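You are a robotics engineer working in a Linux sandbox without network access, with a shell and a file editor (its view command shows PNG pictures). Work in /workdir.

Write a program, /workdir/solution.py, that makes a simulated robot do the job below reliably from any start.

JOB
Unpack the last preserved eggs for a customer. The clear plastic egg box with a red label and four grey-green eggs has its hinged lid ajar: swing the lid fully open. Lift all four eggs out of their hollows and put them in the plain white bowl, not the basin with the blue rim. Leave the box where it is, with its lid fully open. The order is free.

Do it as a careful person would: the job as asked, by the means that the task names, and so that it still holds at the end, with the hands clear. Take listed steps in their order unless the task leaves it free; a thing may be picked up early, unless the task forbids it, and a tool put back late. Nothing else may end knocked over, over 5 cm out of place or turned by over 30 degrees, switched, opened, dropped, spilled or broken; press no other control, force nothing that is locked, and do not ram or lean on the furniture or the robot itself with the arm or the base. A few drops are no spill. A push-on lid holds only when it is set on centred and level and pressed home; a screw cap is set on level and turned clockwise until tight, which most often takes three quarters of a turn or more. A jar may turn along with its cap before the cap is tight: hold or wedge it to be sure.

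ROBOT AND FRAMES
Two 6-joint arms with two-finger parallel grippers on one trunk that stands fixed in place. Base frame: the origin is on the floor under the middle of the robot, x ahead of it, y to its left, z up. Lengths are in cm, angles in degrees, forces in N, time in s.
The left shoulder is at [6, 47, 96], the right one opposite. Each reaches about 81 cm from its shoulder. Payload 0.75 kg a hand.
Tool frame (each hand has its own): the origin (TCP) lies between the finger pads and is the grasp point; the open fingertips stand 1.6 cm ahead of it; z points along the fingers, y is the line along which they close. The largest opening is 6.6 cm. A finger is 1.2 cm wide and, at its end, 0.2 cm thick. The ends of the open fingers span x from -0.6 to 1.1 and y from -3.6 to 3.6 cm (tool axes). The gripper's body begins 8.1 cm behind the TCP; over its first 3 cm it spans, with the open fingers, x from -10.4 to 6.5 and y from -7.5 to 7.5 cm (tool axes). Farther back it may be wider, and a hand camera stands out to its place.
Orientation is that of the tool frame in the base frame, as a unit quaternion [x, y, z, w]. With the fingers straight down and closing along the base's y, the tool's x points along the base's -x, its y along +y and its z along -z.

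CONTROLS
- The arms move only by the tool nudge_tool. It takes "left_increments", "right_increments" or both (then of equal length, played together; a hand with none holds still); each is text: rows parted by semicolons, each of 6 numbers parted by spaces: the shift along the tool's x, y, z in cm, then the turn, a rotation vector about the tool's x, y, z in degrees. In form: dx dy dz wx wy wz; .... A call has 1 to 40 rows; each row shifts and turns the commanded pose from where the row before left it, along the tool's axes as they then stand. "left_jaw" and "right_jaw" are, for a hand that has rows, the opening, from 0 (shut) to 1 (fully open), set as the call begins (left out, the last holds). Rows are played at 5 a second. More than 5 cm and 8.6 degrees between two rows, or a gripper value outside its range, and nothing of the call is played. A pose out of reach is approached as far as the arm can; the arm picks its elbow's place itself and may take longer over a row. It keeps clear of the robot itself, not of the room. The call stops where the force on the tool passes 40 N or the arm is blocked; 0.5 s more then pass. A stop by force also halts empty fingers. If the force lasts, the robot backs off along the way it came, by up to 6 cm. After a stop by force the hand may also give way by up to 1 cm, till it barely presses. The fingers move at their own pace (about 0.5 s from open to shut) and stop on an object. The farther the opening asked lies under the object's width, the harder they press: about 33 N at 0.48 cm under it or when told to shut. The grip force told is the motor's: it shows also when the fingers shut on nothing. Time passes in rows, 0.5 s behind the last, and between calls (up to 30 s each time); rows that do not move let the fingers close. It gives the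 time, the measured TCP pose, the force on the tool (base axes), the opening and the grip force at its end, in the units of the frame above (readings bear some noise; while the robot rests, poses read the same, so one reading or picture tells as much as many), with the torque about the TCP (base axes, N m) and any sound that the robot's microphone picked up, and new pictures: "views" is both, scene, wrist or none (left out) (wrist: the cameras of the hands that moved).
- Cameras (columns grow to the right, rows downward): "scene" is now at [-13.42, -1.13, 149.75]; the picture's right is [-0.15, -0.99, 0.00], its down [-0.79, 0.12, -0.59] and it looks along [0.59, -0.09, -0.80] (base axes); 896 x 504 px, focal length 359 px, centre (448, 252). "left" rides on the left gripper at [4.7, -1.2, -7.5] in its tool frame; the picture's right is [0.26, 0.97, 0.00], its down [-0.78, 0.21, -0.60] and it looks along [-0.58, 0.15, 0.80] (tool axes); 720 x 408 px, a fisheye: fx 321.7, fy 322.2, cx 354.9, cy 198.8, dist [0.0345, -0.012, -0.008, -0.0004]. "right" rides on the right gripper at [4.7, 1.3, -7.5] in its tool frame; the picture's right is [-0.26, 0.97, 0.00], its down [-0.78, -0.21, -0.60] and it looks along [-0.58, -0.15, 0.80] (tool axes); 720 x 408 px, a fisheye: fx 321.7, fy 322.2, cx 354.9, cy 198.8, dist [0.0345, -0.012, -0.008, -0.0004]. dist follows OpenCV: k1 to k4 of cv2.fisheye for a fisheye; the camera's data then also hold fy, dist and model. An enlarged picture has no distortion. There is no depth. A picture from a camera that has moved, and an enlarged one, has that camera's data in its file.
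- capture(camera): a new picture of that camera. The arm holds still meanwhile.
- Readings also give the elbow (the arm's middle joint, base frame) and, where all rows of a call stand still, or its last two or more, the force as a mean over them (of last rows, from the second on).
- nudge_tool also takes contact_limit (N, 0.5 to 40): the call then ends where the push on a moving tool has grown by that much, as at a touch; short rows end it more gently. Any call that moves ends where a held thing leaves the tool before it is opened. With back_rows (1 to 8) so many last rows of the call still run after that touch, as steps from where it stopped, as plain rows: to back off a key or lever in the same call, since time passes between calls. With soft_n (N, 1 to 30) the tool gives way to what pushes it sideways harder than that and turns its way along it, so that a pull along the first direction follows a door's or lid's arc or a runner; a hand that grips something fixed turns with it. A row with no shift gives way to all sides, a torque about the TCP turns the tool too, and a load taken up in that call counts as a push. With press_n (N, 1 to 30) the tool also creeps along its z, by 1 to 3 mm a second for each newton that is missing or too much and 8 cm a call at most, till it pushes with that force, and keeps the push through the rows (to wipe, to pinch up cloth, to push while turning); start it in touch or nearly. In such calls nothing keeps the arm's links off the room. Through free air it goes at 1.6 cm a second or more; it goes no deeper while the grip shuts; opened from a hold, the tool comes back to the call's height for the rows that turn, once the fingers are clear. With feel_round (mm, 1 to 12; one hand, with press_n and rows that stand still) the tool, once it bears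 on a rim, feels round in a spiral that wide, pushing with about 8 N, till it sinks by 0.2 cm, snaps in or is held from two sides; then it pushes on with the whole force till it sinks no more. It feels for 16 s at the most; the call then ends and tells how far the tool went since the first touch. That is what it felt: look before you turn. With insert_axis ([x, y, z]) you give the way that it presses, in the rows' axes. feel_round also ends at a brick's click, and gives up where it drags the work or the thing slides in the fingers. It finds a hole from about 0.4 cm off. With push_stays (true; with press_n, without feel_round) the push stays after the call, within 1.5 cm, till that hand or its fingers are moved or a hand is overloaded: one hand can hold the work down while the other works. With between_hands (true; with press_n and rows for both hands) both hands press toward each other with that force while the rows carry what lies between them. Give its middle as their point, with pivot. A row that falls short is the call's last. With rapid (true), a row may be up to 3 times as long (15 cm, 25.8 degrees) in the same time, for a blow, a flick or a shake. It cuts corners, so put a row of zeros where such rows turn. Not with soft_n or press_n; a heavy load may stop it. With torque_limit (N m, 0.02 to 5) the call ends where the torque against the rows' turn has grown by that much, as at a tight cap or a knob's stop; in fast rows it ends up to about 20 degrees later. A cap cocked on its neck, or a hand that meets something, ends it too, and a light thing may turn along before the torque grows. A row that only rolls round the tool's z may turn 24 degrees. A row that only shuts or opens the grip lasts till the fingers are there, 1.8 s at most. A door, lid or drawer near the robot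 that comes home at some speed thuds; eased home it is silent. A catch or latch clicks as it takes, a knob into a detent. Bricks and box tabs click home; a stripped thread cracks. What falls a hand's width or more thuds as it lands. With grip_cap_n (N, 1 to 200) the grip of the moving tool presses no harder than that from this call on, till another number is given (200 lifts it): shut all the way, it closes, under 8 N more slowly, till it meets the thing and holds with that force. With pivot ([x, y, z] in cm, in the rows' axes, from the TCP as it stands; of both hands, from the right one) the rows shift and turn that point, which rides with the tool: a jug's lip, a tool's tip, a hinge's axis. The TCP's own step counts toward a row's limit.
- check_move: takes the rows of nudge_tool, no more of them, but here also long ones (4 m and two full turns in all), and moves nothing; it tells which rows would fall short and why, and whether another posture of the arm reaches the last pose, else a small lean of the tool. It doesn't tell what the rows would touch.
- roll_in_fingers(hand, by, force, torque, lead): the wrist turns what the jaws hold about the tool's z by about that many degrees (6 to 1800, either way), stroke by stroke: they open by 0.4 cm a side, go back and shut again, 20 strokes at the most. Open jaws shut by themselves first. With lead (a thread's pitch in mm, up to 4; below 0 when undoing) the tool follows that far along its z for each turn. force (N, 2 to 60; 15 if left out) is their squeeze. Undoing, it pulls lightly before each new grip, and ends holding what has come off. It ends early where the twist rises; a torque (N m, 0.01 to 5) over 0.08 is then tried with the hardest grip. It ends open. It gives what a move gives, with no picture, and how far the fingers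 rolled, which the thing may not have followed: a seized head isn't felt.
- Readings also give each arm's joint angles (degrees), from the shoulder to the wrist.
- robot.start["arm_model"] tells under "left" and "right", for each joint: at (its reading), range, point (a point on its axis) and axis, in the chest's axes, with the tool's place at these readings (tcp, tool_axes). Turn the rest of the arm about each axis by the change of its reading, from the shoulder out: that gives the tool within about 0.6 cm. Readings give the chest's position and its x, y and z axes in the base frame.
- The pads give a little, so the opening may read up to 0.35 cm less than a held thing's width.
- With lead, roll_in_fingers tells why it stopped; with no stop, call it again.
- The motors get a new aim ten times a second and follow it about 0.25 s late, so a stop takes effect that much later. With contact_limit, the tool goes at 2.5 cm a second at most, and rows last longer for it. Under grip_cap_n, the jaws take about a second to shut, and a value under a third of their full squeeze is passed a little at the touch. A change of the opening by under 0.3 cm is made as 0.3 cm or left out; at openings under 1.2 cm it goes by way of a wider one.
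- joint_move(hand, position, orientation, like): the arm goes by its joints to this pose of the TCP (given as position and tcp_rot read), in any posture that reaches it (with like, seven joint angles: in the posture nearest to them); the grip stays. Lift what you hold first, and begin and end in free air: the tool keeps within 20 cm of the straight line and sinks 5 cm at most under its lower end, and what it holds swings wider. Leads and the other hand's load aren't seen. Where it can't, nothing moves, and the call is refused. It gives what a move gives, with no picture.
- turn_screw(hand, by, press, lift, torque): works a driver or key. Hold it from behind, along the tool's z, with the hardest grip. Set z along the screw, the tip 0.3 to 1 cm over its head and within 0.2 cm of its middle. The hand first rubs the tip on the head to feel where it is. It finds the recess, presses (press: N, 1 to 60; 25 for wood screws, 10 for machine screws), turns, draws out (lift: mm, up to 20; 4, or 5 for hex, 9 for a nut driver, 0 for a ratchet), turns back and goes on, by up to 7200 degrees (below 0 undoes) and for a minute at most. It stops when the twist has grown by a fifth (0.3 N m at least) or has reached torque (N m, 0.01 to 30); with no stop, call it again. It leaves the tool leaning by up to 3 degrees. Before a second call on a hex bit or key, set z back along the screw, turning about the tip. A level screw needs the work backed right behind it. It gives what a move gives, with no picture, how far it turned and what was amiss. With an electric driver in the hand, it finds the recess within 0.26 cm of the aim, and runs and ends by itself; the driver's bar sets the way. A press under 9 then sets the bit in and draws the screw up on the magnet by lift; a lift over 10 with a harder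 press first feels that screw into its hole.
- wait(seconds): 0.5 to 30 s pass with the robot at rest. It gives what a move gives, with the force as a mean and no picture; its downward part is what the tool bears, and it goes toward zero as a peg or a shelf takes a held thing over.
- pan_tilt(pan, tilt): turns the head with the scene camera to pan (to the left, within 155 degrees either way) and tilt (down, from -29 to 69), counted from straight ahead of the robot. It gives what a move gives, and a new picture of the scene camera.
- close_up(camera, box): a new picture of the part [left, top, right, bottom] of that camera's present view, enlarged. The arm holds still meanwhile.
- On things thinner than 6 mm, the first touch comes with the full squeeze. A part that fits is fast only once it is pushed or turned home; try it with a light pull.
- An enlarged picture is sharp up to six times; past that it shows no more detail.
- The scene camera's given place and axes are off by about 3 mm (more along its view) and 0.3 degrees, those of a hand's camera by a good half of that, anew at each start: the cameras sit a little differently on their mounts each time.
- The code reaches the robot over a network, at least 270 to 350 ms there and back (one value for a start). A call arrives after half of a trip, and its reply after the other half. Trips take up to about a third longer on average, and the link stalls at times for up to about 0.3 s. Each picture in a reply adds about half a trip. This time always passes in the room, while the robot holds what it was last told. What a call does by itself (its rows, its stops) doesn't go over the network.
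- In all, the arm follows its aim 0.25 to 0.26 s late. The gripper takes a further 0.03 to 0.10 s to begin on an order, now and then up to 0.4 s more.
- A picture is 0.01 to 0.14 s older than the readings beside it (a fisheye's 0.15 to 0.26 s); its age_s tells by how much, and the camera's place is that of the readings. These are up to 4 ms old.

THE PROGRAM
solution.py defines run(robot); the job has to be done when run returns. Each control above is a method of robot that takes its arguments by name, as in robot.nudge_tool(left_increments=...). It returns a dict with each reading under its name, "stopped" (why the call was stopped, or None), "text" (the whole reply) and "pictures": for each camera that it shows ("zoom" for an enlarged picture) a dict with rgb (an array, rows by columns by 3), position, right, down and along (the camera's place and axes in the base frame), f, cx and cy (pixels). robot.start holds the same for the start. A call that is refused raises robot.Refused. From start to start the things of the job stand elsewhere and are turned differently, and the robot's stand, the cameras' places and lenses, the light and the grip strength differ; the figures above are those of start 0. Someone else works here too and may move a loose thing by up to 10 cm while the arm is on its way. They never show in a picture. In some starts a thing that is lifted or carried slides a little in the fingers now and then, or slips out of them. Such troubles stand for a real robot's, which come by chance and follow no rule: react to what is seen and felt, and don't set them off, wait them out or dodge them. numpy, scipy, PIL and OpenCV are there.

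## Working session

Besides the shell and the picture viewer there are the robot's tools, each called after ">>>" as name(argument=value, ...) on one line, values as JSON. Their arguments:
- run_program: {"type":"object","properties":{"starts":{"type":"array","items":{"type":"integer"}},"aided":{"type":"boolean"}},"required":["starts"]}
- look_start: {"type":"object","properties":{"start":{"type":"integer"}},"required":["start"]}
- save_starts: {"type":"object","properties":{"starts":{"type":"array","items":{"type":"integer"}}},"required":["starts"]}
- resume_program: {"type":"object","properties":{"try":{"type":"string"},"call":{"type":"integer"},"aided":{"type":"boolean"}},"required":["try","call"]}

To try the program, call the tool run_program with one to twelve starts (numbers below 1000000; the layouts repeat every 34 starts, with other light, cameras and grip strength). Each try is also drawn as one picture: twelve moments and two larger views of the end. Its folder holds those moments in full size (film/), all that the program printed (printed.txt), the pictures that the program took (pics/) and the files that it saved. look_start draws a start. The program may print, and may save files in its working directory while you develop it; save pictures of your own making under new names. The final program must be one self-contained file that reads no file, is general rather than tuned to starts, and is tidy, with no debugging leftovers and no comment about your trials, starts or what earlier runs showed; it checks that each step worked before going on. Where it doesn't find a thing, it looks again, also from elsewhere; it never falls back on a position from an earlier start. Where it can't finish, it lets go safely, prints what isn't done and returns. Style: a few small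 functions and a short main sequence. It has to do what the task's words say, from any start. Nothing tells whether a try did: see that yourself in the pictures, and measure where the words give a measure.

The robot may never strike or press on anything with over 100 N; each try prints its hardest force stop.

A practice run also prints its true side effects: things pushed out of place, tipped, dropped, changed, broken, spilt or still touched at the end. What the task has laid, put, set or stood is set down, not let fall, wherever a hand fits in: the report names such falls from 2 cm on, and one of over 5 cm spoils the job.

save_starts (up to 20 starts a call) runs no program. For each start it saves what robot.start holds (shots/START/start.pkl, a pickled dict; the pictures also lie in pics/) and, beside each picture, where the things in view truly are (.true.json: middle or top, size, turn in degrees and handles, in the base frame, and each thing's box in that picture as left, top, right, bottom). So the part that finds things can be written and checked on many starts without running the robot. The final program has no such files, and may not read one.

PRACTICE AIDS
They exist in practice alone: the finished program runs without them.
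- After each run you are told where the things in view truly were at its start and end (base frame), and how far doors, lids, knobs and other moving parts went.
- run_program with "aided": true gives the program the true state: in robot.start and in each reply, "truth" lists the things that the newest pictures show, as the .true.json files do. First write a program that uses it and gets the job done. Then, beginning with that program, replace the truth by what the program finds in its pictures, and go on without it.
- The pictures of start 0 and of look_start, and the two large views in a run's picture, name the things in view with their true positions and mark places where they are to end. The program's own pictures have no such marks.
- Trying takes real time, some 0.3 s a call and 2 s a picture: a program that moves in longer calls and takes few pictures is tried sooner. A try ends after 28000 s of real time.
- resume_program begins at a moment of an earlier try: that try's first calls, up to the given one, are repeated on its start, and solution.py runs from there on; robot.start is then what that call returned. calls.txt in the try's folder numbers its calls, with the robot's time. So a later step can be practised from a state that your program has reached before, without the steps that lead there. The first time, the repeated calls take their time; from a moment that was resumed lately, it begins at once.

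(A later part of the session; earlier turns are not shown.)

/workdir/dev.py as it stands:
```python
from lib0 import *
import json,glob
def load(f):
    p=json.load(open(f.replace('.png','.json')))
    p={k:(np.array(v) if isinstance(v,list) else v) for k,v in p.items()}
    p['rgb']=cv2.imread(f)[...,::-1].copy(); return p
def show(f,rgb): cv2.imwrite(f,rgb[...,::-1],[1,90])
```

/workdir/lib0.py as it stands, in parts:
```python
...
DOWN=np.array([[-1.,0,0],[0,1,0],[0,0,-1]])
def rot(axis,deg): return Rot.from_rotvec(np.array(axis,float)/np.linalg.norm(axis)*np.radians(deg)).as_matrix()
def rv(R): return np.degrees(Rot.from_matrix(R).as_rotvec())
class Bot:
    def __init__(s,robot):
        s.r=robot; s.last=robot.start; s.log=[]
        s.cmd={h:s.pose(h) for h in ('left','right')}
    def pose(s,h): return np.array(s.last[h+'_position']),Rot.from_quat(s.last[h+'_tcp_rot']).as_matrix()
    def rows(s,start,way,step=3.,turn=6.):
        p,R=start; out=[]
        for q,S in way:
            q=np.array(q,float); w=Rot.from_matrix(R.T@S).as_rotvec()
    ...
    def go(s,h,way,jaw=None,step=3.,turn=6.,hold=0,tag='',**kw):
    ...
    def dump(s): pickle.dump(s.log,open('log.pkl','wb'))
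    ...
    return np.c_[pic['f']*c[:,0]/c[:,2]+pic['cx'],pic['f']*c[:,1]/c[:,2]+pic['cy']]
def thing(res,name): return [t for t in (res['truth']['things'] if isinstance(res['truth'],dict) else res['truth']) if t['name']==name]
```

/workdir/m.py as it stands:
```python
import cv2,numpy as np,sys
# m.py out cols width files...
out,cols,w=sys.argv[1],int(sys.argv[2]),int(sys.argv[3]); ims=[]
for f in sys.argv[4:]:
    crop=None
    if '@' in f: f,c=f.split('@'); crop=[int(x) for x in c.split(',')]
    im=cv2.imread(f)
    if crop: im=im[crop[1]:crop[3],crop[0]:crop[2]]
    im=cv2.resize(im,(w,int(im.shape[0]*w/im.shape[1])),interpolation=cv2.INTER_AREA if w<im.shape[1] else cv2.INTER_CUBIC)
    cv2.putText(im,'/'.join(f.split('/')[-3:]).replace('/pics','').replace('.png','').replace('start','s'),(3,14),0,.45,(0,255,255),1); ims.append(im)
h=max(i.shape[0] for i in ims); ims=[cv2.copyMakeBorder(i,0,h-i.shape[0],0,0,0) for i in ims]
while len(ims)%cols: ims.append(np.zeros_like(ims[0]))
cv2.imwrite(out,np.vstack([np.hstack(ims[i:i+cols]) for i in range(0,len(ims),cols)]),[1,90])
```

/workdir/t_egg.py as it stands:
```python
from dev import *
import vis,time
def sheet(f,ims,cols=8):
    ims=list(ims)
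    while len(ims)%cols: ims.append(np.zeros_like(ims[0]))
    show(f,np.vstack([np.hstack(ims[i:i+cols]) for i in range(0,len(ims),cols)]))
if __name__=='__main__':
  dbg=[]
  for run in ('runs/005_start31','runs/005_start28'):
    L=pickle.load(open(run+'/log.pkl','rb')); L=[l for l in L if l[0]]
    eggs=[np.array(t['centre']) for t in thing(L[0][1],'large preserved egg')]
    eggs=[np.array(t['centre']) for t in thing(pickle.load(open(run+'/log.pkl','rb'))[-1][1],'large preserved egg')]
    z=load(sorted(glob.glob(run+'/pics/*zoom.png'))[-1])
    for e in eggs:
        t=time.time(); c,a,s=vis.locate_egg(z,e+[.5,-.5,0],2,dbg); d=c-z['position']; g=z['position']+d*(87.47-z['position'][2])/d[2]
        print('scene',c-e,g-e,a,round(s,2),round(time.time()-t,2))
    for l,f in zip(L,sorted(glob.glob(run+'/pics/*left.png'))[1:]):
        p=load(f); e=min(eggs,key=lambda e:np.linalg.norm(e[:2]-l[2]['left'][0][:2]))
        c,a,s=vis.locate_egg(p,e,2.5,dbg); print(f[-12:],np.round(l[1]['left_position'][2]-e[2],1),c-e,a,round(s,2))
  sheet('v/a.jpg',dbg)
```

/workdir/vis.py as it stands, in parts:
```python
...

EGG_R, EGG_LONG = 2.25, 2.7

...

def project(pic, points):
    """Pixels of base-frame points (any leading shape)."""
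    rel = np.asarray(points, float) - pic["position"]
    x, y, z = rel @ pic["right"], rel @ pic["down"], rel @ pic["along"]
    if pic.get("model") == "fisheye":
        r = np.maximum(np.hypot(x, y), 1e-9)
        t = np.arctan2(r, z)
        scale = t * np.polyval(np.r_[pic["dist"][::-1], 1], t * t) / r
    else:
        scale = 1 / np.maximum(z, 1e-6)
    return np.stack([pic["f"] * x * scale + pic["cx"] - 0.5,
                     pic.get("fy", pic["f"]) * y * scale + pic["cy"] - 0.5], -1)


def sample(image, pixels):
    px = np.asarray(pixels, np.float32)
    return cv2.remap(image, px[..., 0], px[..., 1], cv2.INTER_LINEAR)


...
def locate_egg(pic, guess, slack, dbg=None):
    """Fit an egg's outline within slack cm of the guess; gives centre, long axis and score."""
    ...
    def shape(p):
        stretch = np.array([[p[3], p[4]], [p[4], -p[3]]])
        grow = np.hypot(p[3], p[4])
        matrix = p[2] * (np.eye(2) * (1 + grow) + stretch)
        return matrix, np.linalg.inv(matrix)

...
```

View /workdir/v/a.jpg

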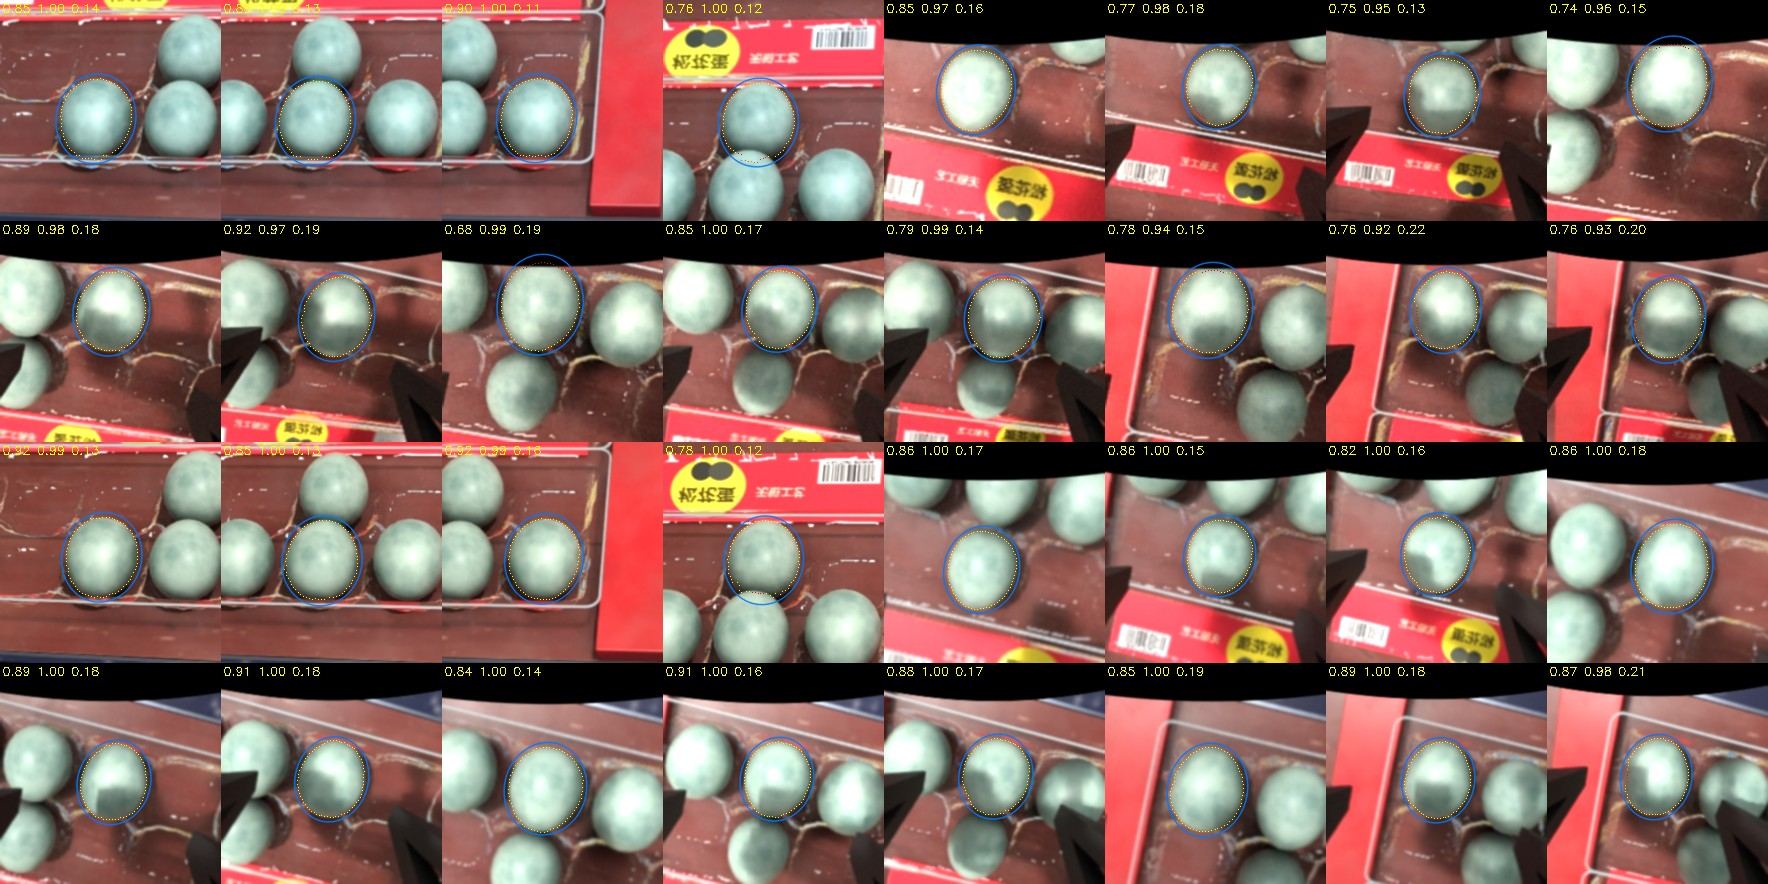

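```bash
cd /workdir; cat > t_tip.py <<'E'
from dev import *
import vis
from t_egg import sheet
ims=[]
for side in ('left','right'):
  for s in range(0,16):
    d=pickle.load(open(f'shots/{s}/start.pkl','rb')); pic=d['pictures'][side]
    p=np.array(d[side+'_position']); R=Rot.from_quat(d[side+'_tcp_rot']).as_matrix()
    row=[]
    for sg in (-1,1):
        a=np.arange(-55,55)/50.
        Y,X=np.meshgrid(a+sg*3.3,-a+0.3)
        P=p+X[...,None]*R[:,0]+Y[...,None]*R[:,1]+1.6*R[:,2]
        im=vis.sample(pic['rgb'],vis.project(pic,P)); im=(255*(im/255.)**.6).astype(np.uint8)
        cv2.drawMarker(im,(55,40),(0,255,0),0,7); cv2.drawMarker(im,(55,70),(0,255,255),0,7); row.append(im)
    ims.append(np.hstack(row))
    if s<6: print(side,R.T@(pic['position']-p),pic['f'],pic['dist'][:2])
sheet('v/a.jpg',ims,8)
E
python3 t_tip.py
```

```text
left [ 4.65 -1.3  -7.48] 321.7 [ 0.03 -0.01]
left [ 4.74 -1.33 -7.47] 321.7 [ 0.03 -0.01]
left [ 4.72 -1.27 -7.51] 321.7 [ 0.03 -0.01]
left [ 4.76 -1.2  -7.45] 321.7 [ 0.03 -0.01]
left [ 4.76 -1.3  -7.44] 321.7 [ 0.03 -0.01]
left [ 4.68 -1.28 -7.48] 321.7 [ 0.03 -0.01]
right [ 4.73  1.21 -7.67] 321.7 [ 0.03 -0.01]
right [ 4.78  1.27 -7.66] 321.7 [ 0.03 -0.01]
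right [ 4.75  1.22 -7.59] 321.7 [ 0.03 -0.01]
right [ 4.68  1.3  -7.62] 321.7 [ 0.03 -0.01]
right [ 4.78  1.29 -7.69] 321.7 [ 0.03 -0.01]
right [ 4.76  1.2  -7.61] 321.7 [ 0.03 -0.01]
```

View /workdir/v/a.jpg

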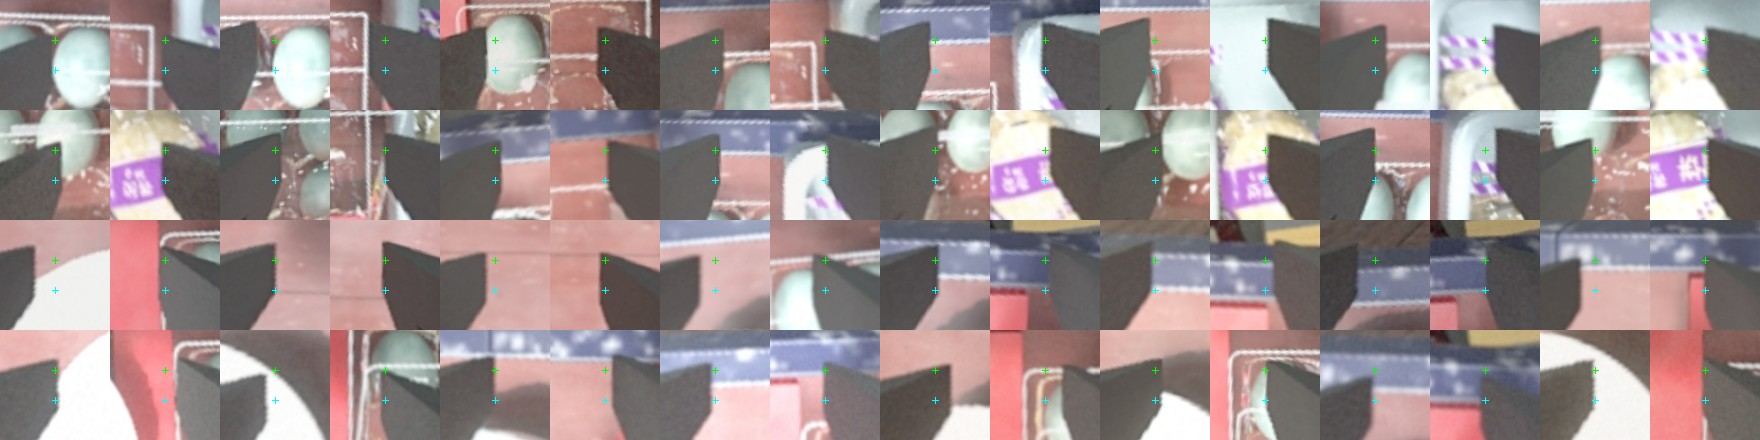

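```bash
cd /workdir; sed -i 's/^EGG_R, EGG_LONG = 2.25, 2.7/EGG_R, EGG_LONG = 2.23, 2.7/' vis.py
python3 - <<'E'
s=open('lib0.py').read()
s=s.replace("class Bot:","_f=[]\ndef print(*a):\n    if not _f: _f.append(open('log.txt','w'))\n    _f[0].write(' '.join(str(x) for x in a)+'\\n'); _f[0].flush()\nclass Bot:")
s=s[:s.index('def project')]+s[s.index('def thing'):]
open('lib1.py','w').write(s)
E
cat > e4.py <<'E'
def zoom(b,P,half):
    pic=b.scene; u,v=project(pic,P)
    return b.r.close_up(camera='scene',box=[int(u-half*16/9),int(v-half),int(u+half*16/9),int(v+half)])
def state(r):
    print('    TRUTH lid',[t['now'] for t in thing(r,'large egg box lid')],'box',[(t['centre'],t['yaw'],t['tilt']) for t in thing(r,'large egg box')],'eggs',[(t['centre'],t['tilt']) for t in thing(r,'large preserved egg')])
DBG=[]
def shift(b,h,target,tol=.1,n=4,**kw):
    for i in range(n):
        p,_=b.pose(h); miss=target-p
        if i:
            miss[2]=min(miss[2],0) if miss[2]<.4 else miss[2]
            if np.linalg.norm(miss)<tol: break
        r=b.go(h,(b.cmd[h][0]+miss,b.cmd[h][1]),step=1,hold=1,tag='  sh',**kw)
        if r['stopped']: break
def servo(b,h,egg,seat,backs,jaw):
    slack=2.5
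    for back in backs:
        pic=b.r.capture(camera=h)['pictures'][h]; p,R=b.pose(h)
        c,a,s=locate_egg(pic,egg,slack,DBG); print('  see',c,'tool',R.T@(c-p),round(s,2))
        if s>.3: egg=c; slack=1.2
        shift(b,h,egg-R@(np.array(seat)+[0,0,back]),jaw=jaw)
    pic=b.r.capture(camera=h)['pictures'][h]; p,R=b.pose(h)
    c,a,s=locate_egg(pic,egg,slack,DBG); print('  final',c,'tool',R.T@(c-p),round(s,2))
    return egg
def inhand(b,h,seat):
    pic=b.r.capture(camera=h)['pictures'][h]; p,R=b.pose(h)
    c,a,s=locate_egg(pic,p+R@seat,1.2,DBG); print('  inhand',R.T@(c-p),round(s,2)); return R.T@(c-p)
def run(robot):
    b=Bot(robot); r=robot.start
    piv=np.array(thing(r,'large egg box lid')[0]['pivot']); box=piv-[6.4,0,1.4]
    bowl=np.array(thing(r,'noodle bowl')[0]['centre'])
    eggs=sorted([t['centre'] for t in thing(r,'large preserved egg')],key=lambda c:(-round(c[0]/3),-c[1]))
    b.go('right',([28,-42,112],DOWN))
    r=robot.pan_tilt(pan=0,tilt=47); b.scene=r['pictures']['scene']
    def pose(x,z,t,back=0):
        R=rot([0,1,0],-t)@DOWN
        return piv+[x,6,z]-(1.6+back)*R[:,2],R
    b.go('left',[pose(-10.3,2.4,60,14),pose(-10.3,2.4,60,5)],jaw=0)
    b.go('left',[pose(-10.3,2.4,60),pose(-8.6,6.5,60),pose(-4.4,10,50),pose(0,10.5,40),pose(5,8,32),pose(7.5,3.5,30),pose(7.9,-.5,30)],step=1.2,turn=4)
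    b.go('left',[pose(6,4,30),pose(-3,14,20)])
    P=rot([0,1,0],-20)@DOWN
    HL=rot([1,0,0],-55)@rot([0,0,1],-90)@DOWN; HR=rot([1,0,0],55)@DOWN
    H=np.array([box[0]+1,2,99]); seatL=np.array([.35,0,.9]); seatR=np.array([.3,0,.4])
    for k,e in enumerate(eggs):
        e=np.array(e); print('EGG',k,e)
        b.go('left',[(e-P@(seatL+[0,0,12]),P),(e-P@(seatL+[0,0,7]),P)],jaw=1,hold=1)
        servo(b,'left',e,seatL,(4,2.2,1.2,0),5.3/6.6)
        state(zoom(b,e,45))
        b.go('left',b.cmd['left'],jaw=0,hold=5,grip_cap_n=10,tag='grip')
        p=b.cmd['left'][0]
        b.go('left',(p+[0,0,7],P),step=1,hold=1,tag='lift'); m=inhand(b,'left',seatL)
        b.go('left',[(p+[0,0,12],P),(H-HL@m,HL)],step=2,turn=5,hold=1,tag='present'); m=inhand(b,'left',m)
        p,R=b.pose('left'); c=p+R@m
        b.go('right',[(c-HR@(seatR+[0,0,14]),HR),(c-HR@(seatR+[0,0,8]),HR)],jaw=1,hold=1)
        servo(b,'right',c,seatR,(4.5,2.2,0),1)
        state(zoom(b,c,70))
        b.go('right',b.cmd['right'],jaw=0,hold=5,grip_cap_n=10,tag='take')
        b.go('left',b.cmd['left'],jaw=1,hold=2,tag='give')
        b.go('left',(b.cmd['left'][0]-HL[:,2]*10,HL),step=1.5); m=inhand(b,'right',seatR)
        b.go('left',(box+[-6,12,22],P))
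        spot=bowl+[(0,2,0),(0,-3.5,0),(4,0,0),(-4,0,0)][k]; spot[2]=97
        b.go('right',[(spot+[0,0,4],DOWN),(spot,DOWN)],step=2,turn=5,hold=1,views='both'); m=inhand(b,'right',m)
        b.go('right',(spot-[0,0,4],DOWN),step=1)
        b.go('right',(spot-[0,0,9.5],DOWN),step=.3,contact_limit=4,tag='lower',views='both'); state(zoom(b,bowl,55))
        print(b.last['text'][:300].replace('\n',' '))
        r=b.go('right',b.cmd['right'],jaw=.88,hold=3,tag='open')
        b.go('right',[(spot+[0,0,4],DOWN)],step=1.5,views='wrist')
        b.go('right',([28,-42,112],DOWN))
        state(zoom(b,bowl,55))
    b.dump()
    while len(DBG)%10: DBG.append(DBG[0]*0)
    cv2.imwrite('dbg.jpg',np.vstack([np.hstack(DBG[i:i+10]) for i in range(0,len(DBG),10)])[...,::-1])
E
cat vis.py lib1.py e4.py > solution.py
```

```text
(no output)
```

>>> run_program(starts=[31], aided=true)

```text
start 31: the program ran to its end; ended at 342 s after 196 calls; force stops 2, the hardest at 40 N; side effects: bowl tipped; bowl was pushed out of place; cracker was pushed out of place; large egg box was pushed out of place; picture: runs/006_start31/film.png
truly, at the start (base frame, cm): large egg box lid middle [44.8, 21.9, 92.2], turned to 23.6 degrees (shut 0.0, open 170.0); large preserved egg middle [40.6, 21.9, 87.5], turned -91.0 degrees; noodle bowl middle [44.2, -19.8, 89.2], turned 100.0 degrees; large preserved egg middle [40.7, 16.5, 87.5], turned 90.0 degrees; large preserved egg middle [40.7, 11.1, 87.5], turned -90.0 degrees; large preserved egg middle [46.4, 16.5, 87.5], turned 90.0 degrees; large egg box middle [43.5, 21.9, 86.4], turned -90.0 degrees; sweet rice cracker pack middle [43.6, 43.1, 89.2], turned -88.0 degrees; sweet rice cracker pack middle [43.4, 43.3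, 86.7], turned -92.0 degrees; white tray middle [46.6, 48.5, 88.7], turned -89.0 degrees; sweet rice cracker pack middle [52.4, 43.6, 88.4], turned -86.0 degrees; sweet rice cracker pack middle [53.4, 43.6, 86.2], turned -89.0 degrees; bottle cap middle [66.5, 42.4, 105.3], turned -78.0 degrees; one key middle [64.6, 21.4, 89.6], slid to -0.0 (shut 0.0, open 0.2); bottle cap middle [66.3, 49.1, 105.3], turned -112.0 degrees; two key middle [64.6, 19.1, 89.6], slid to -0.0 (shut 0.0, open 0.2)
truly, at the end (base frame, cm): large egg box lid middle [59.7, 13.6, 89.5], turned to 157.5 degrees (shut 0.0, open 170.0); large preserved egg middle [44.4, -34.2, 88.1], turned -174.0 degrees; noodle bowl middle [43.9, -28.3, 90.3], turned 117.0 degrees; large preserved egg middle [47.5, -30.9, 89.2], turned 17.0 degrees; large preserved egg middle [41.5, 6.4, 88.7], turned -83.0 degrees; sweet rice cracker pack middle [39.9, 44.5, 88.1], turned -91.0 degrees; sweet rice cracker pack middle [41.0, 45.0, 86.2], turned -92.0 degrees; sweet rice cracker pack middle [52.2, 44.5, 88.1], turned -89.0 degrees; white tray middle [46.7, 49.8, 88.7], turned -92.0 degrees; sweet rice cracker pack middle [53.2, 44.5, 86.2], turned -92.0 degrees; bottle cap middle [66.5, 42.4, 105.3], turned -78.0 degrees; bottle cap middle [66.3, 49.1, 105.3], turned -112.0 degrees; large egg box middle [46.8, 16.4, 87.5], turned -103.0 degrees; milk tea bottle middle [66.5, 42.4, 95.4], turned -78.0 degrees; green tea bottle middle [66.3, 49.1, 95.4], turned -112.0 degrees; bottle cap middle [73.0, 43.6, 105.3], turned -50.0 degrees
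truly, parts that move: large egg box lid turns from 0 (shut) to 170 (open) degrees: 23.6 at the start, 23.6 to 170 on the way, 157.5 at the end; one key slides from 0 (shut) to 2 (open) mm: -0 at the start, -0 to -0 on the way, -0 at the end; two key slides from 0 (shut) to 2 (open) mm: -0 at the start, -0 to -0 on the way, -0 at the end; three key slides from 0 (shut) to 2 (open) mm: -0 at the start, -0 to -0 on the way, -0 at the end; add key slides from 0 (shut) to 2 (open) mm: -0 at the start, -0 to -0 on the way, -0 at the end; four key slides from 0 (shut) to 2 (open) mm: -0 at the start, -0 to -0 on the way, -0 at the end; five key slides from 0 (shut) to 2 (open) mm: -0 at the start, -0 to -0 on the way, -0 at the end; seven key slides from 0 (shut) to 2 (open) mm: -0 at the start, -0 to -0 on the way, -0 at the end
```

```bash
cd /workdir; cat > lg.sh <<'E'
# compact log view
sed -E 's/ rerr \[[^]]*\]//; s/ q \[[^]]*\]//; s/ +/ /g' "$1"
E
bash lg.sh runs/006_start31/log.txt | grep -v '^ sh' | cut -c1-230 | head -64
```

```text
 right t 1.3 cmd [ 28. -42. 112.] err [ 0.25 -0.01 -0.04] F [10.6, 1.7, 8.7] w 6.61 0.0 
 left t 6.4 cmd [33.88 27.9 93.5 ] err [-0. 0.22 0.25] F [-6.0, 8.4, 3.2] w 0.0 26.2 
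 left t 13.6 cmd [57. 27.9 88.69] err [ 0.2 -0.21 0.62] F [1.8, -1.6, 6.6] w 0.0 26.0 
 left t 15.9 cmd [ 46.35 27.9 103.3 ] err [ 0.34 0.14 -1.46] F [2.1, -0.7, -7.8] w 0.0 25.5 
EGG 0 [46.4 16.5 87.5]
 left t 18.3 cmd [44.03 16.5 95.04] err [ 0.09 -0.13 0.64] F [-0.6, -0.9, 5.5] w 6.58 0.1 
 see [45.68 17.53 86.04] tool [1.92 1.22 9.57] 0.7
 see [47.26 18.23 85.58] tool [-0.87 0.7 5.86] 0.53
 see [47.37 18.47 86.05] tool [0.04 0.19 2.55] 0.64
 see [47.33 18.48 86.14] tool [ 0.32 -0.04 1.95] 0.65
 final [48.14 18.63 85.91] tool [-0.29 0.15 1.41] 0.63
 TRUTH lid [170.0] box [([43.6, 21.8, 86.4], -90.0, 0)] eggs [([40.7, 21.8, 87.5], 0), ([40.8, 16.3, 87.5], 0), ([40.8, 10.9, 87.5], 0), ([46.7, 16.7, 87.5], 0)]
grip left t 41.1 cmd [47.37 18.42 86.74] err [0.13 0.03 0.26] F [-4.2, 3.1, 3.4] w 4.27 8.3 
lift left t 43.5 cmd [47.37 18.42 93.74] err [-0.04 0.26 -1.95] F [1.6, 0.3, -10.1] w 4.2 8.0 
 inhand [ 0.6 0.01 -0.3 ] 0.82
present left t 49.7 cmd [44.49 1.41 99.32] err [ 0.05 0.1 -0.03] F [-14.7, 9.8, -0.2] w 4.2 8.3 
 inhand [ 0.77 0.02 -0.35] 0.27
 right t 54.2 cmd [ 44.86 -4.64 103.68] err [-0.09 -0.39 -0.59] F [-14.6, -10.9, -1.6] w 6.61 0.0 
 see [44.35 1.27 98.8 ] tool [0.39 0.27 7.62] 0.78
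 see [44.53 1.22 98.52] tool [ 0.14 -0.14 4.79] 0.81
 see [44.39 0.77 98.68] tool [ 0.49 -0.12 2.12] 0.76
 final [44.4 0.68 98.6 ] tool [ 0.25 -0.08 0.32] 0.79
 TRUTH lid [170.0] box [([43.6, 22.2, 86.4], -90.0, 0)] eggs [([40.7, 22.2, 87.5], 0), ([40.6, 16.7, 87.5], 0), ([40.8, 11.4, 87.5], 0), ([43.4, 1.2, 97.9], 31)]
take right t 70.0 cmd [44.59 0.84 99.61] err [ 0.11 -0.24 -0.7 ] F [-5.1, -5.2, 1.5] w 4.55 7.9 
give left t 71.6 cmd [44.49 1.41 99.32] err [ 0.21 0.12 -0.2 ] F [-7.6, 5.5, -1.8] w 6.61 0.0 
 left t 73.8 cmd [ 44.49 9.6 105.05] err [ 0.5 -0.21 -1.4 ] F [16.6, -10.0, -1.0] w 6.61 0.0 
 inhand [ 0.29 -0.28 0.31] 0.87
 left t 78.6 cmd [ 37.5 33.9 108.4] err [ 0.18 -0.19 -0.85] F [1.9, -0.5, -7.3] w 6.61 0.0 
 right t 82.3 cmd [ 44.2 -17.8 97. ] err [ 0.15 -0.08 -1.21] F [15.4, 11.8, 3.5] w 4.48 7.8 
 inhand [ 0.17 -0.4 0.3 ] 0.89
 right t 84.7 cmd [ 44.2 -17.8 93. ] err [ 0.14 -0.1 0.02] F [4.1, 3.6, 5.0] w 4.48 7.6 
lower right t 88.6 cmd [ 44.2 -17.8 87.5] err [ 0. -0.29 1.76] F [-12.1, -10.1, -4.6] w 4.44 9.6 stopped in row 16 (right hand): the force on the tool changed by as much as was asked; the commanded pose now lies on the row's line,
 TRUTH lid [170.0] box [([43.6, 22.2, 86.4], -90.0, 0)] eggs [([40.7, 22.2, 87.5], 0), ([40.6, 16.7, 87.5], 0), ([40.8, 11.4, 87.5], 0), ([44.0, -18.0, 89.2], 84)]
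time_s: 88.6 left_position: [37.74, 33.78, 107.91] left_tcp_rot: [0.001, 0.986, 0.001, 0.169] left_contact_force: [2.1, -1.0, 3.3] left_wrist_torque: [0.26, 0.31, 0.02] left_width: 6.61 left_grasp_force: 0.1 left_joint angles: [27
open right t 91.2 cmd [ 44.2 -18.09 89.26] err [ 0. -0.01 0.15] F [-9.2, -8.0, -2.1] w 5.77 0.0 
 right t 93.7 cmd [ 44.2 -17.8 101. ] err [ 0.15 0.01 -1.47] F [-1.6, -3.1, -9.7] w 5.77 0.0 
 right t 96.8 cmd [ 28. -42. 112.] err [0.44 0.28 0.28] F [10.5, 2.9, 7.6] w 5.77 0.2 
 TRUTH lid [170.0] box [([43.6, 22.2, 86.4], -90.0, 0)] eggs [([40.7, 22.2, 87.5], 0), ([40.6, 16.7, 87.5], 0), ([40.8, 11.4, 87.5], 0), ([42.4, -18.9, 88.1], 66)]
EGG 1 [40.6 21.9 87.5]
 left t 99.7 cmd [38.23 21.9 95.04] err [ 0.07 -0.09 -0.03] F [0.4, -1.1, 5.8] w 6.61 0.0 
 see [39.88 23.32 86.32] tool [1.48 1.52 8.7 ] 0.9
 see [40.47 23.63 86.56] tool [-0.23 0.37 4.85] 0.83
 see [40.83 23.68 86.53] tool [-0.07 0.01 2.88] 0.79
 see [40.81 23.62 86.64] tool [ 0.34 -0.07 1.93] 0.76
 final [41.11 23.76 86.55] tool [0.51 0.31 1.36] 0.66
 TRUTH lid [170.0] box [([43.7, 22.1, 86.4], -90.0, 0)] eggs [([40.7, 22.2, 87.4], 0), ([40.9, 16.2, 87.5], 6), ([40.8, 11.3, 87.4], 0), ([42.4, -18.9, 88.1], 66)]
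grip left t 124.5 cmd [40.39 24.03 86.73] err [ 0.68 -0.54 1.28] F [-1.8, -2.4, 21.2] w 5.35 8.2 
lift left t 126.9 cmd [40.39 24.03 93.73] err [-0.15 0.19 -1.91] F [1.5, -1.8, -9.8] w 4.38 10.1 
 inhand [1.15 0.05 2.25] 0.93
present left t 133.0 cmd [ 44.45 3.18 101.24] err [-0.02 0.07 -0.98] F [-15.0, 9.4, -1.6] w 4.38 9.0 
 inhand [1.41 0.07 2.21] 0.39
 right t 137.5 cmd [ 44.79 -4.59 102.64] err [-0.09 -0.16 0.29] F [-14.0, -11.7, -2.0] w 6.54 0.0 
 see [44.35 1.26 97.92] tool [ 0.35 -0.57 7.81] 0.88
 see [44.46 1.25 97.62] tool [ 0.22 -0.23 5.03] 0.92
 see [44.46 1.07 97.56] tool [ 0.38 -0.12 2.47] 0.87
 final [44.49 0.92 97.53] tool [ 0.18 -0.09 0.33] 0.87
 TRUTH lid [170.0] box [([42.8, 23.4, 86.4], -90.0, 0)] eggs [([43.5, 1.7, 96.7], 34), ([40.1, 17.5, 87.5], 1), ([40.1, 12.6, 87.5], 0), ([42.4, -18.9, 88.1], 66)]
take right t 148.5 cmd [44.75 0.89 97.57] err [-0.02 -0.08 0.26] F [-7.9, -7.0, 0.6] w 4.51 8.2 
give left t 150.1 cmd [ 44.45 3.18 101.24] err [ 0.11 0.04 -0.96] F [-7.3, 3.0, 0.4] w 6.58 0.1 
 left t 152.3 cmd [ 44.45 11.38 106.97] err [ 0.55 -0.44 -2.11] F [15.8, -9.1, -0.8] w 6.58 0.0 
 inhand [ 0.22 -0.24 0.3 ] 0.93
 left t 156.8 cmd [ 37.5 33.9 108.4] err [ 0.34 -0.3 -1.44] F [2.2, -1.6, -7.1] w 6.58 0.1 
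 right t 160.8 cmd [ 44.2 -23.3 97. ] err [0.13 0.24 0.05] F [11.2, 7.0, 3.8] w 4.48 9.3 
 inhand [ 0.21 -0.37 0.42] 0.77
```

View /workdir/runs/006_start31/film.png

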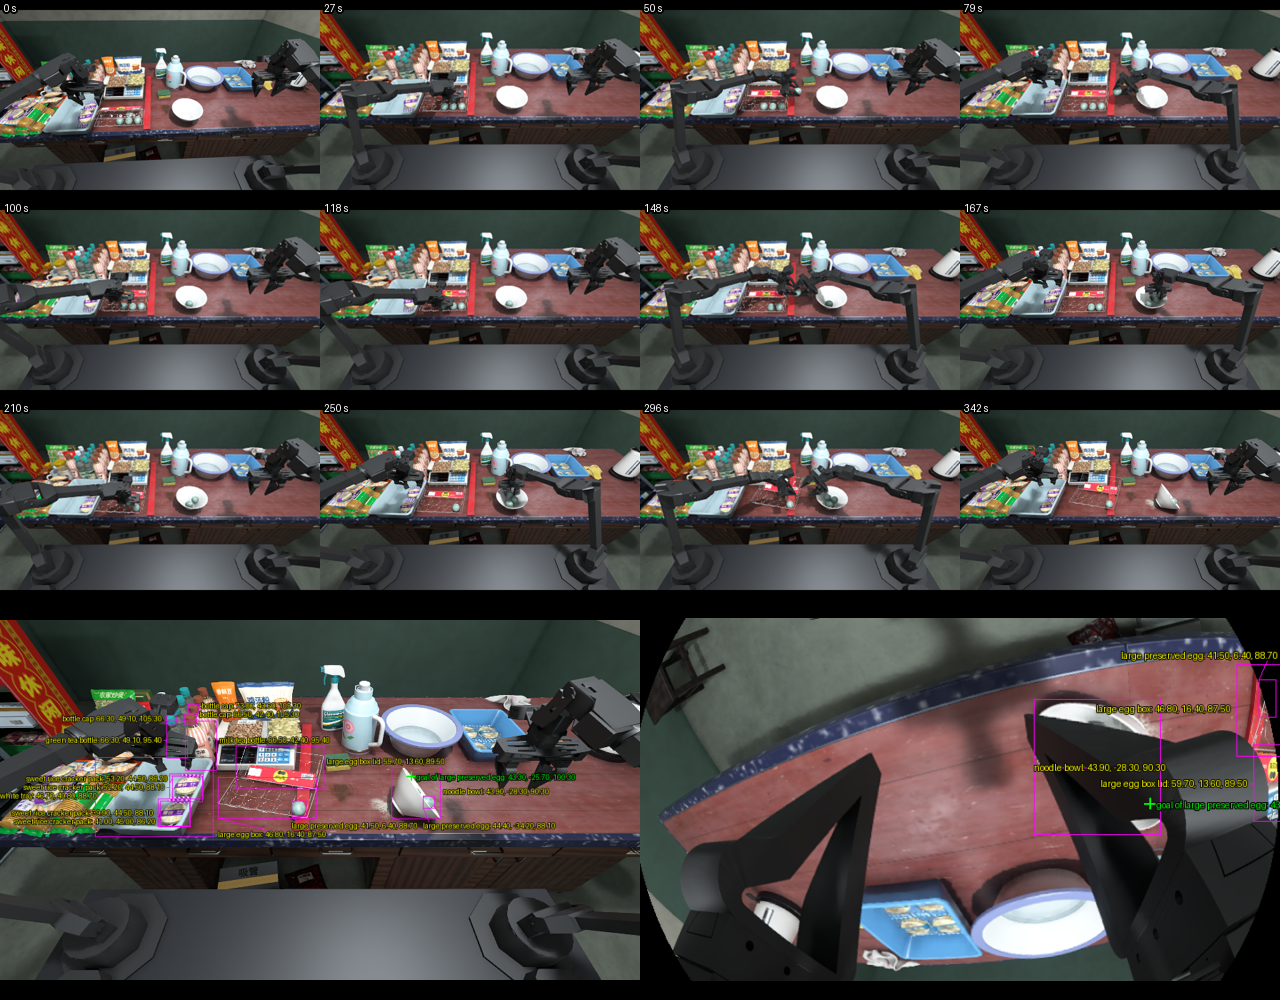

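```bash
cd /workdir; R=runs/006_start31; sed -E 's/ +/ /g' $R/log.txt | sed -n '6,27p' | cut -c1-170; bash lg.sh $R/log.txt | grep -v '^ sh' | sed -n '65,200p' | grep -E 'EGG|final|grip|lift|lower|stopped|TRUTH' | cut -c1-200; Z=($(ls $R/pics/*zoom.png)); python3 m.py v/a.jpg 4 450 ${Z[@]}
```

```text
 left t 18.3 cmd [44.03 16.5 95.04] err [ 0.09 -0.13 0.64] rerr [-0.32 -0.51 -0.17] F [-0.6, -0.9, 5.5] w 6.58 0.1 q [44.4, 17.7, 0.0, 88.5, -16.1, 59.7, 50.6] 
 see [45.68 17.53 86.04] tool [1.92 1.22 9.57] 0.7
 sh left t 21.0 cmd [44.2 17.69 90.12] err [ 0.19 -0.14 0.65] rerr [-0.23 -0.51 -0.04] F [1.0, -1.6, 6.5] w 5.28 0.1 q [43.1, 19.9, 0.0, 95.2, -17.7, 50.8, 52.5] 
 see [47.26 18.23 85.58] tool [-0.87 0.7 5.86] 0.53
 sh left t 23.4 cmd [46.31 18.38 87.95] err [-0.08 0.1 0.17] rerr [ 0.09 -0.04 0.13] F [-11.1, 8.2, 1.8] w 5.28 0.0 q [40.6, 23.7, 0.0, 94.5, -17.7, 47.9, 51.0] 
 sh left t 24.6 cmd [46.58 18.14 88.44] err [ 0.08 -0. 0.22] rerr [-0.13 -0.39 0.09] F [-11.3, 9.9, 0.0] w 5.28 0.1 q [40.6, 23.9, 0.0, 93.0, -17.5, 48.6, 50.6] 
 sh left t 25.9 cmd [46.42 18.24 88.39] err [ 0.25 -0.11 0.26] rerr [-0.13 -0.39 0.09] F [-1.6, 1.6, 3.5] w 5.28 0.1 q [40.6, 24.0, 0.0, 93.0, -17.5, 48.6, 50.6] 
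 sh left t 27.1 cmd [46.25 18.35 88.35] err [ 0.27 -0.08 0.11] rerr [ 0.11 -0.15 0.02] F [4.8, -4.1, 3.5] w 5.28 0.0 q [40.5, 24.0, 0.0, 93.4, -17.5, 48.5, 50.6] 
 see [47.37 18.47 86.05] tool [0.04 0.19 2.55] 0.64
 sh left t 28.8 cmd [46.71 18.55 88.03] err [ 0.1 -0.09 0.4 ] rerr [-0.02 -0.39 0.11] F [-4.2, 2.3, 4.2] w 5.28 0.0 q [40.1, 24.0, 0.0, 93.4, -17.5, 48.1, 50.4] 
 sh left t 30.1 cmd [46.87 18.55 87.75] err [ 0.08 -0.03 0.33] rerr [-0.04 -0.28 0.23] F [-4.7, 2.8, 4.0] w 5.28 0.1 q [39.9, 24.5, 0.0, 93.4, -17.5, 47.7, 50.3] 
 see [47.33 18.48 86.14] tool [ 0.32 -0.04 1.95] 0.65
 sh left t 32.1 cmd [47.26 18.51 86.78] err [-0.03 0.07 0.37] rerr [-0.02 -0.04 0.11] F [-9.9, 7.3, 5.3] w 5.28 0.0 q [39.6, 25.7, 0.0, 93.3, -17.6, 46.6, 50.3] 
 sh left t 33.3 cmd [47.37 18.42 86.74] err [0.02 0.06 0.39] rerr [-0.11 -0.15 -0.02] F [-11.8, 9.2, 4.3] w 5.28 0.1 q [39.6, 25.9, 0.0, 93.0, -17.6, 46.6, 50.2] 
 final [48.14 18.63 85.91] tool [-0.29 0.15 1.41] 0.63
 TRUTH lid [170.0] box [([43.6, 21.8, 86.4], -90.0, 0)] eggs [([40.7, 21.8, 87.5], 0), ([40.8, 16.3, 87.5], 0), ([40.8, 10.9, 87.5], 0), ([46.7, 16.7, 87.5], 0)]
grip left t 41.1 cmd [47.37 18.42 86.74] err [0.13 0.03 0.26] rerr [-0.23 -0.15 0.66] F [-4.2, 3.1, 3.4] w 4.27 8.3 q [39.5, 26.2, 0.0, 92.7, -17.4, 46.6, 50.5] 
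lift left t 43.5 cmd [47.37 18.42 93.74] err [-0.04 0.26 -1.95] rerr [1.35 1.47 0.24] F [1.6, 0.3, -10.1] w 4.2 8.0 q [39.4, 23.1, 0.0, 87.5, -15.2, 56.8, 46.3] 
 inhand [ 0.6 0.01 -0.3 ] 0.82
present left t 49.7 cmd [44.49 1.41 99.32] err [ 0.05 0.1 -0.03] rerr [ 0.28 -0.14 0.07] F [-14.7, 9.8, -0.2] w 4.2 8.3 q [37.2, 28.6, 0.0, 78.2, 57.6, 50.1, -82.6] 
 inhand [ 0.77 0.02 -0.35] 0.27
 right t 54.2 cmd [ 44.86 -4.64 103.68] err [-0.09 -0.39 -0.59] rerr [-1.25 0.15 0.21] F [-14.6, -10.9, -1.6] w 6.61 0.0 q [33.7, 23.3, 0.0, 78.7, 54.2, 56.2, 10.4] 
lower right t 166.8 cmd [ 44.2 -23.3 87.5] err [0.17 0.41 3.31] F [-5.8, -3.6, -2.6] w 4.44 8.6 stopped in row 14 (right hand): the force on the tool changed by as much as was asked; the commanded pos
 TRUTH lid [170.0] box [([42.8, 23.4, 86.4], -90.0, 0)] eggs [([44.2, -22.9, 90.4], 89), ([40.1, 17.5, 87.5], 1), ([40.1, 12.6, 87.5], 0), ([42.4, -18.9, 88.1], 67)]
 TRUTH lid [170.0] box [([42.8, 23.4, 86.4], -90.0, 0)] eggs [([44.3, -22.6, 89.6], 100), ([40.1, 17.5, 87.5], 1), ([40.1, 12.6, 87.5], 0), ([41.9, -18.8, 88.2], 78)]
EGG 2 [40.7 16.5 87.5]
 final [41.75 19.11 86.2 ] tool [-0.48 0.27 1.74] 0.59
 TRUTH lid [170.0] box [([43.6, 23.1, 86.4], -90.0, 0)] eggs [([44.3, -22.6, 89.6], 100), ([40.8, 17.3, 87.4], 0), ([41.0, 11.7, 87.5], 37), ([41.9, -18.8, 88.2], 78)]
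grip left t 207.0 cmd [39.93 19.59 87.38] err [ 0.3 -0.42 -0.31] F [1.8, -3.5, 11.5] w 4.44 9.5 
lift left t 209.9 cmd [39.93 19.59 94.38] err [-0.24 0.17 -2.81] F [2.2, -2.1, -9.5] w 4.3 9.7 
 final [44.22 0.61 96.82] tool [ 0.32 -0.09 0.29] 0.86
 TRUTH lid [170.0] box [([42.6, 24.7, 86.4], -93.0, 0)] eggs [([44.3, -22.6, 89.6], 100), ([43.1, 1.2, 96.2], 22), ([39.6, 14.5, 87.6], 55), ([41.9, -18.8, 88.2], 78)]
lower right t 249.8 cmd [ 48.2 -19.8 87.5] err [-0.1 0.12 3.36] F [-15.3, -8.6, -4.6] w 4.44 9.4 stopped in row 13 (right hand): the force on the tool changed by as much as was asked; the commanded po
 TRUTH lid [170.0] box [([42.6, 24.7, 86.4], -93.0, 0)] eggs [([44.2, -22.5, 89.5], 104), ([47.6, -19.6, 90.8], 78), ([39.6, 14.5, 87.6], 55), ([42.0, -18.7, 88.2], 79)]
 TRUTH lid [170.0] box [([42.6, 24.7, 86.4], -93.0, 0)] eggs [([44.5, -22.3, 89.4], 107), ([46.3, -17.9, 89.6], 139), ([39.6, 14.5, 87.6], 55), ([42.0, -18.7, 88.2], 79)]
EGG 3 [40.7 11.1 87.5]
 final [41.04 10.98 87.91] tool [-0.05 -0.05 0.61] 0.0
 TRUTH lid [170.0] box [([42.7, 25.4, 86.4], -93.0, 0)] eggs [([44.5, -22.3, 89.4], 107), ([46.3, -17.9, 89.6], 139), ([39.6, 15.1, 87.4], 30), ([42.0, -18.7, 88.2], 79)]
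grip left t 283.2 cmd [40.9 11.42 90.09] err [-0.09 0.07 -2.15] F [-1.7, 0.2, 4.2] w 0.24 10.6 
lift left t 285.7 cmd [40.9 11.42 97.09] err [-0.13 0.08 -4.43] F [0.6, -1.6, -10.3] w 0.32 12.1 
present left t 291.6 cmd [ 44.37 2.73 100.47] err [-0.59 1.26 -2.28] F [0.7, -1.0, 0.7] w 0.07 0.0 stopped in row 20 (left hand): the held thing left the tool; the commanded pose is now the measured o
 final [43.05 5.79 89.24] tool [ 3.18 -2.35 3.77] 0.69
 TRUTH lid [158.6] box [([46.9, 16.4, 87.6], -103.0, 0)] eggs [([44.3, -22.3, 89.4], 107), ([46.3, -18.0, 89.6], 138), ([41.5, 6.4, 88.7], 30), ([41.9, -18.7, 88.2], 79)]
lower right t 334.2 cmd [ 40.2 -19.8 87.5] err [0.02 0.42 5.05] F [2.3, 3.7, 2.3] w 0.0 0.1 stopped in row 8 (right hand): the force on the tool changed by as much as was asked; the commanded pose now
 TRUTH lid [157.5] box [([46.8, 16.4, 87.5], -103.0, 1)] eggs [([43.8, -31.4, 88.1], 6), ([47.2, -28.2, 89.3], 105), ([41.5, 6.4, 88.7], 31)]
 TRUTH lid [157.5] box [([46.8, 16.4, 87.5], -103.0, 1)] eggs [([44.4, -34.2, 88.1], 6), ([47.5, -30.9, 89.2], 103), ([41.5, 6.4, 88.7], 31)]
```

View /workdir/v/a.jpg

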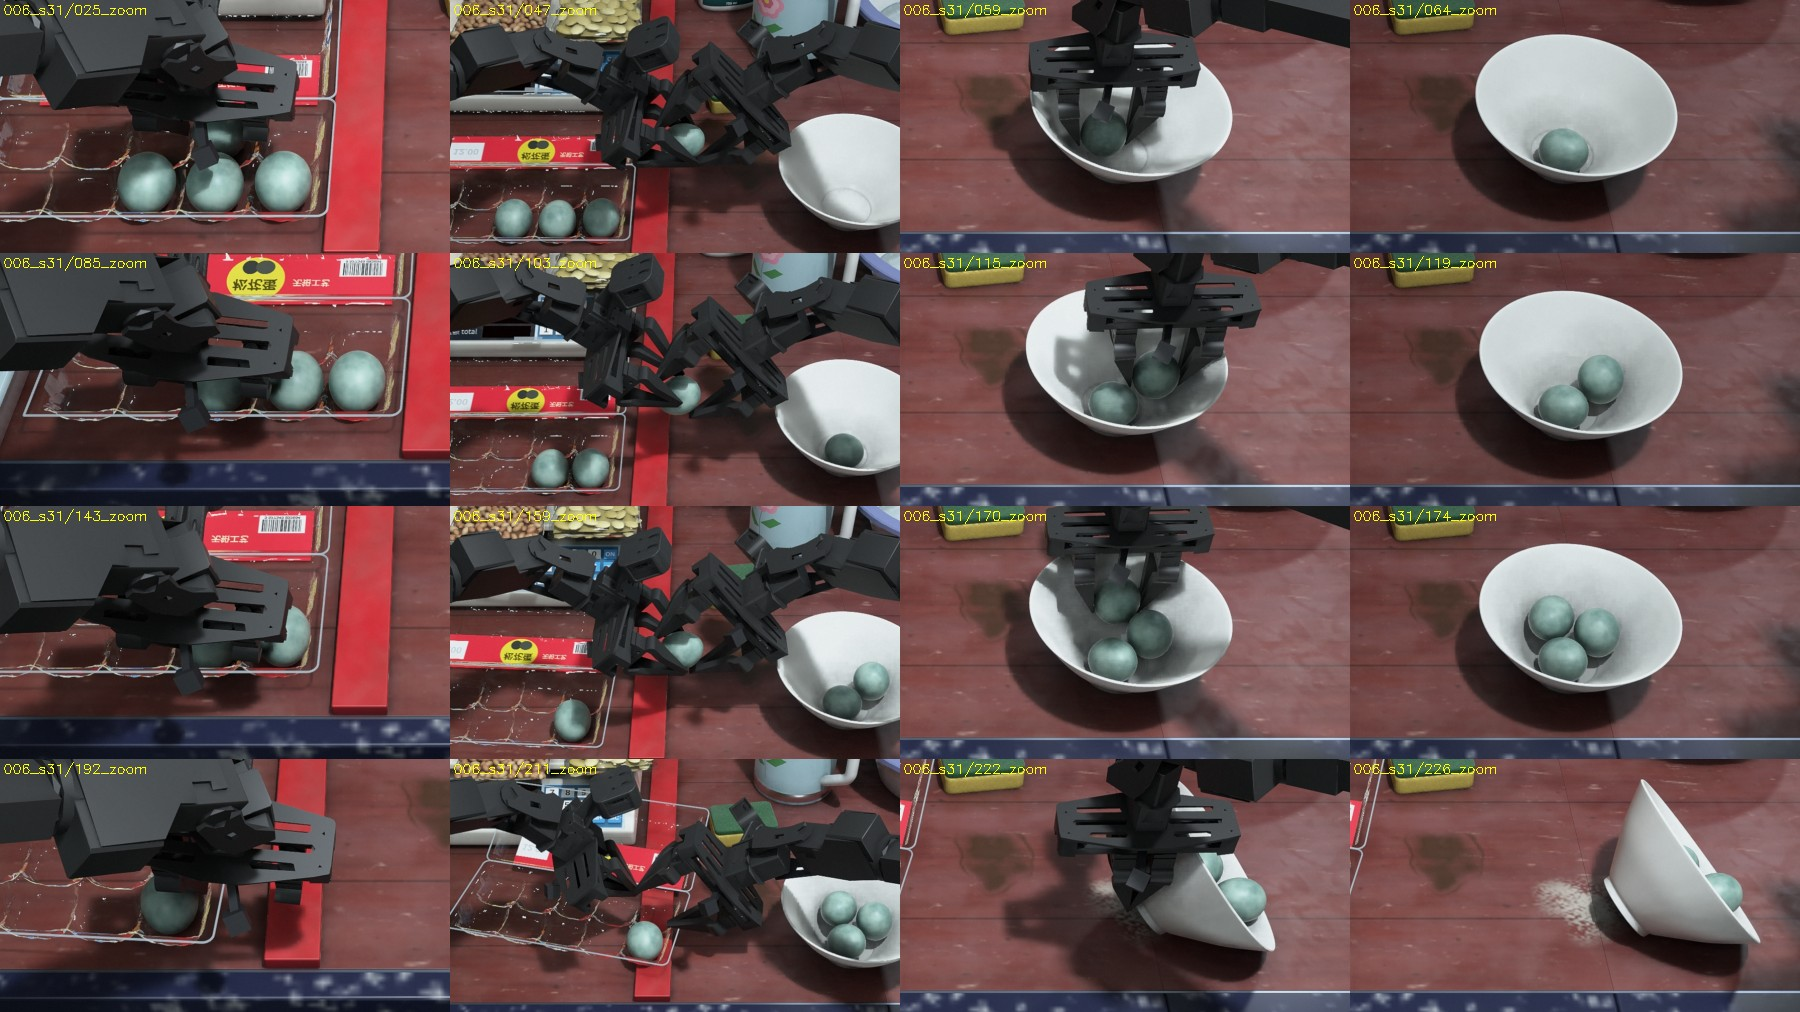

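```bash
cd /workdir; python3 - <<'E'
import cv2,numpy as np
im=cv2.imread('runs/006_start31/dbg.jpg'); print(im.shape)
t=[im[r*221:(r+1)*221,c*221:(c+1)*221] for r in range(im.shape[0]//221) for c in range(10)]
rows=[np.hstack(t[k*13:k*13+7]+[t[k*13+7],t[k*13+10]]) for k in range(3)]
cv2.imwrite('v/a.jpg',np.vstack(rows))
E
```

```text
(1326, 2210, 3)
```

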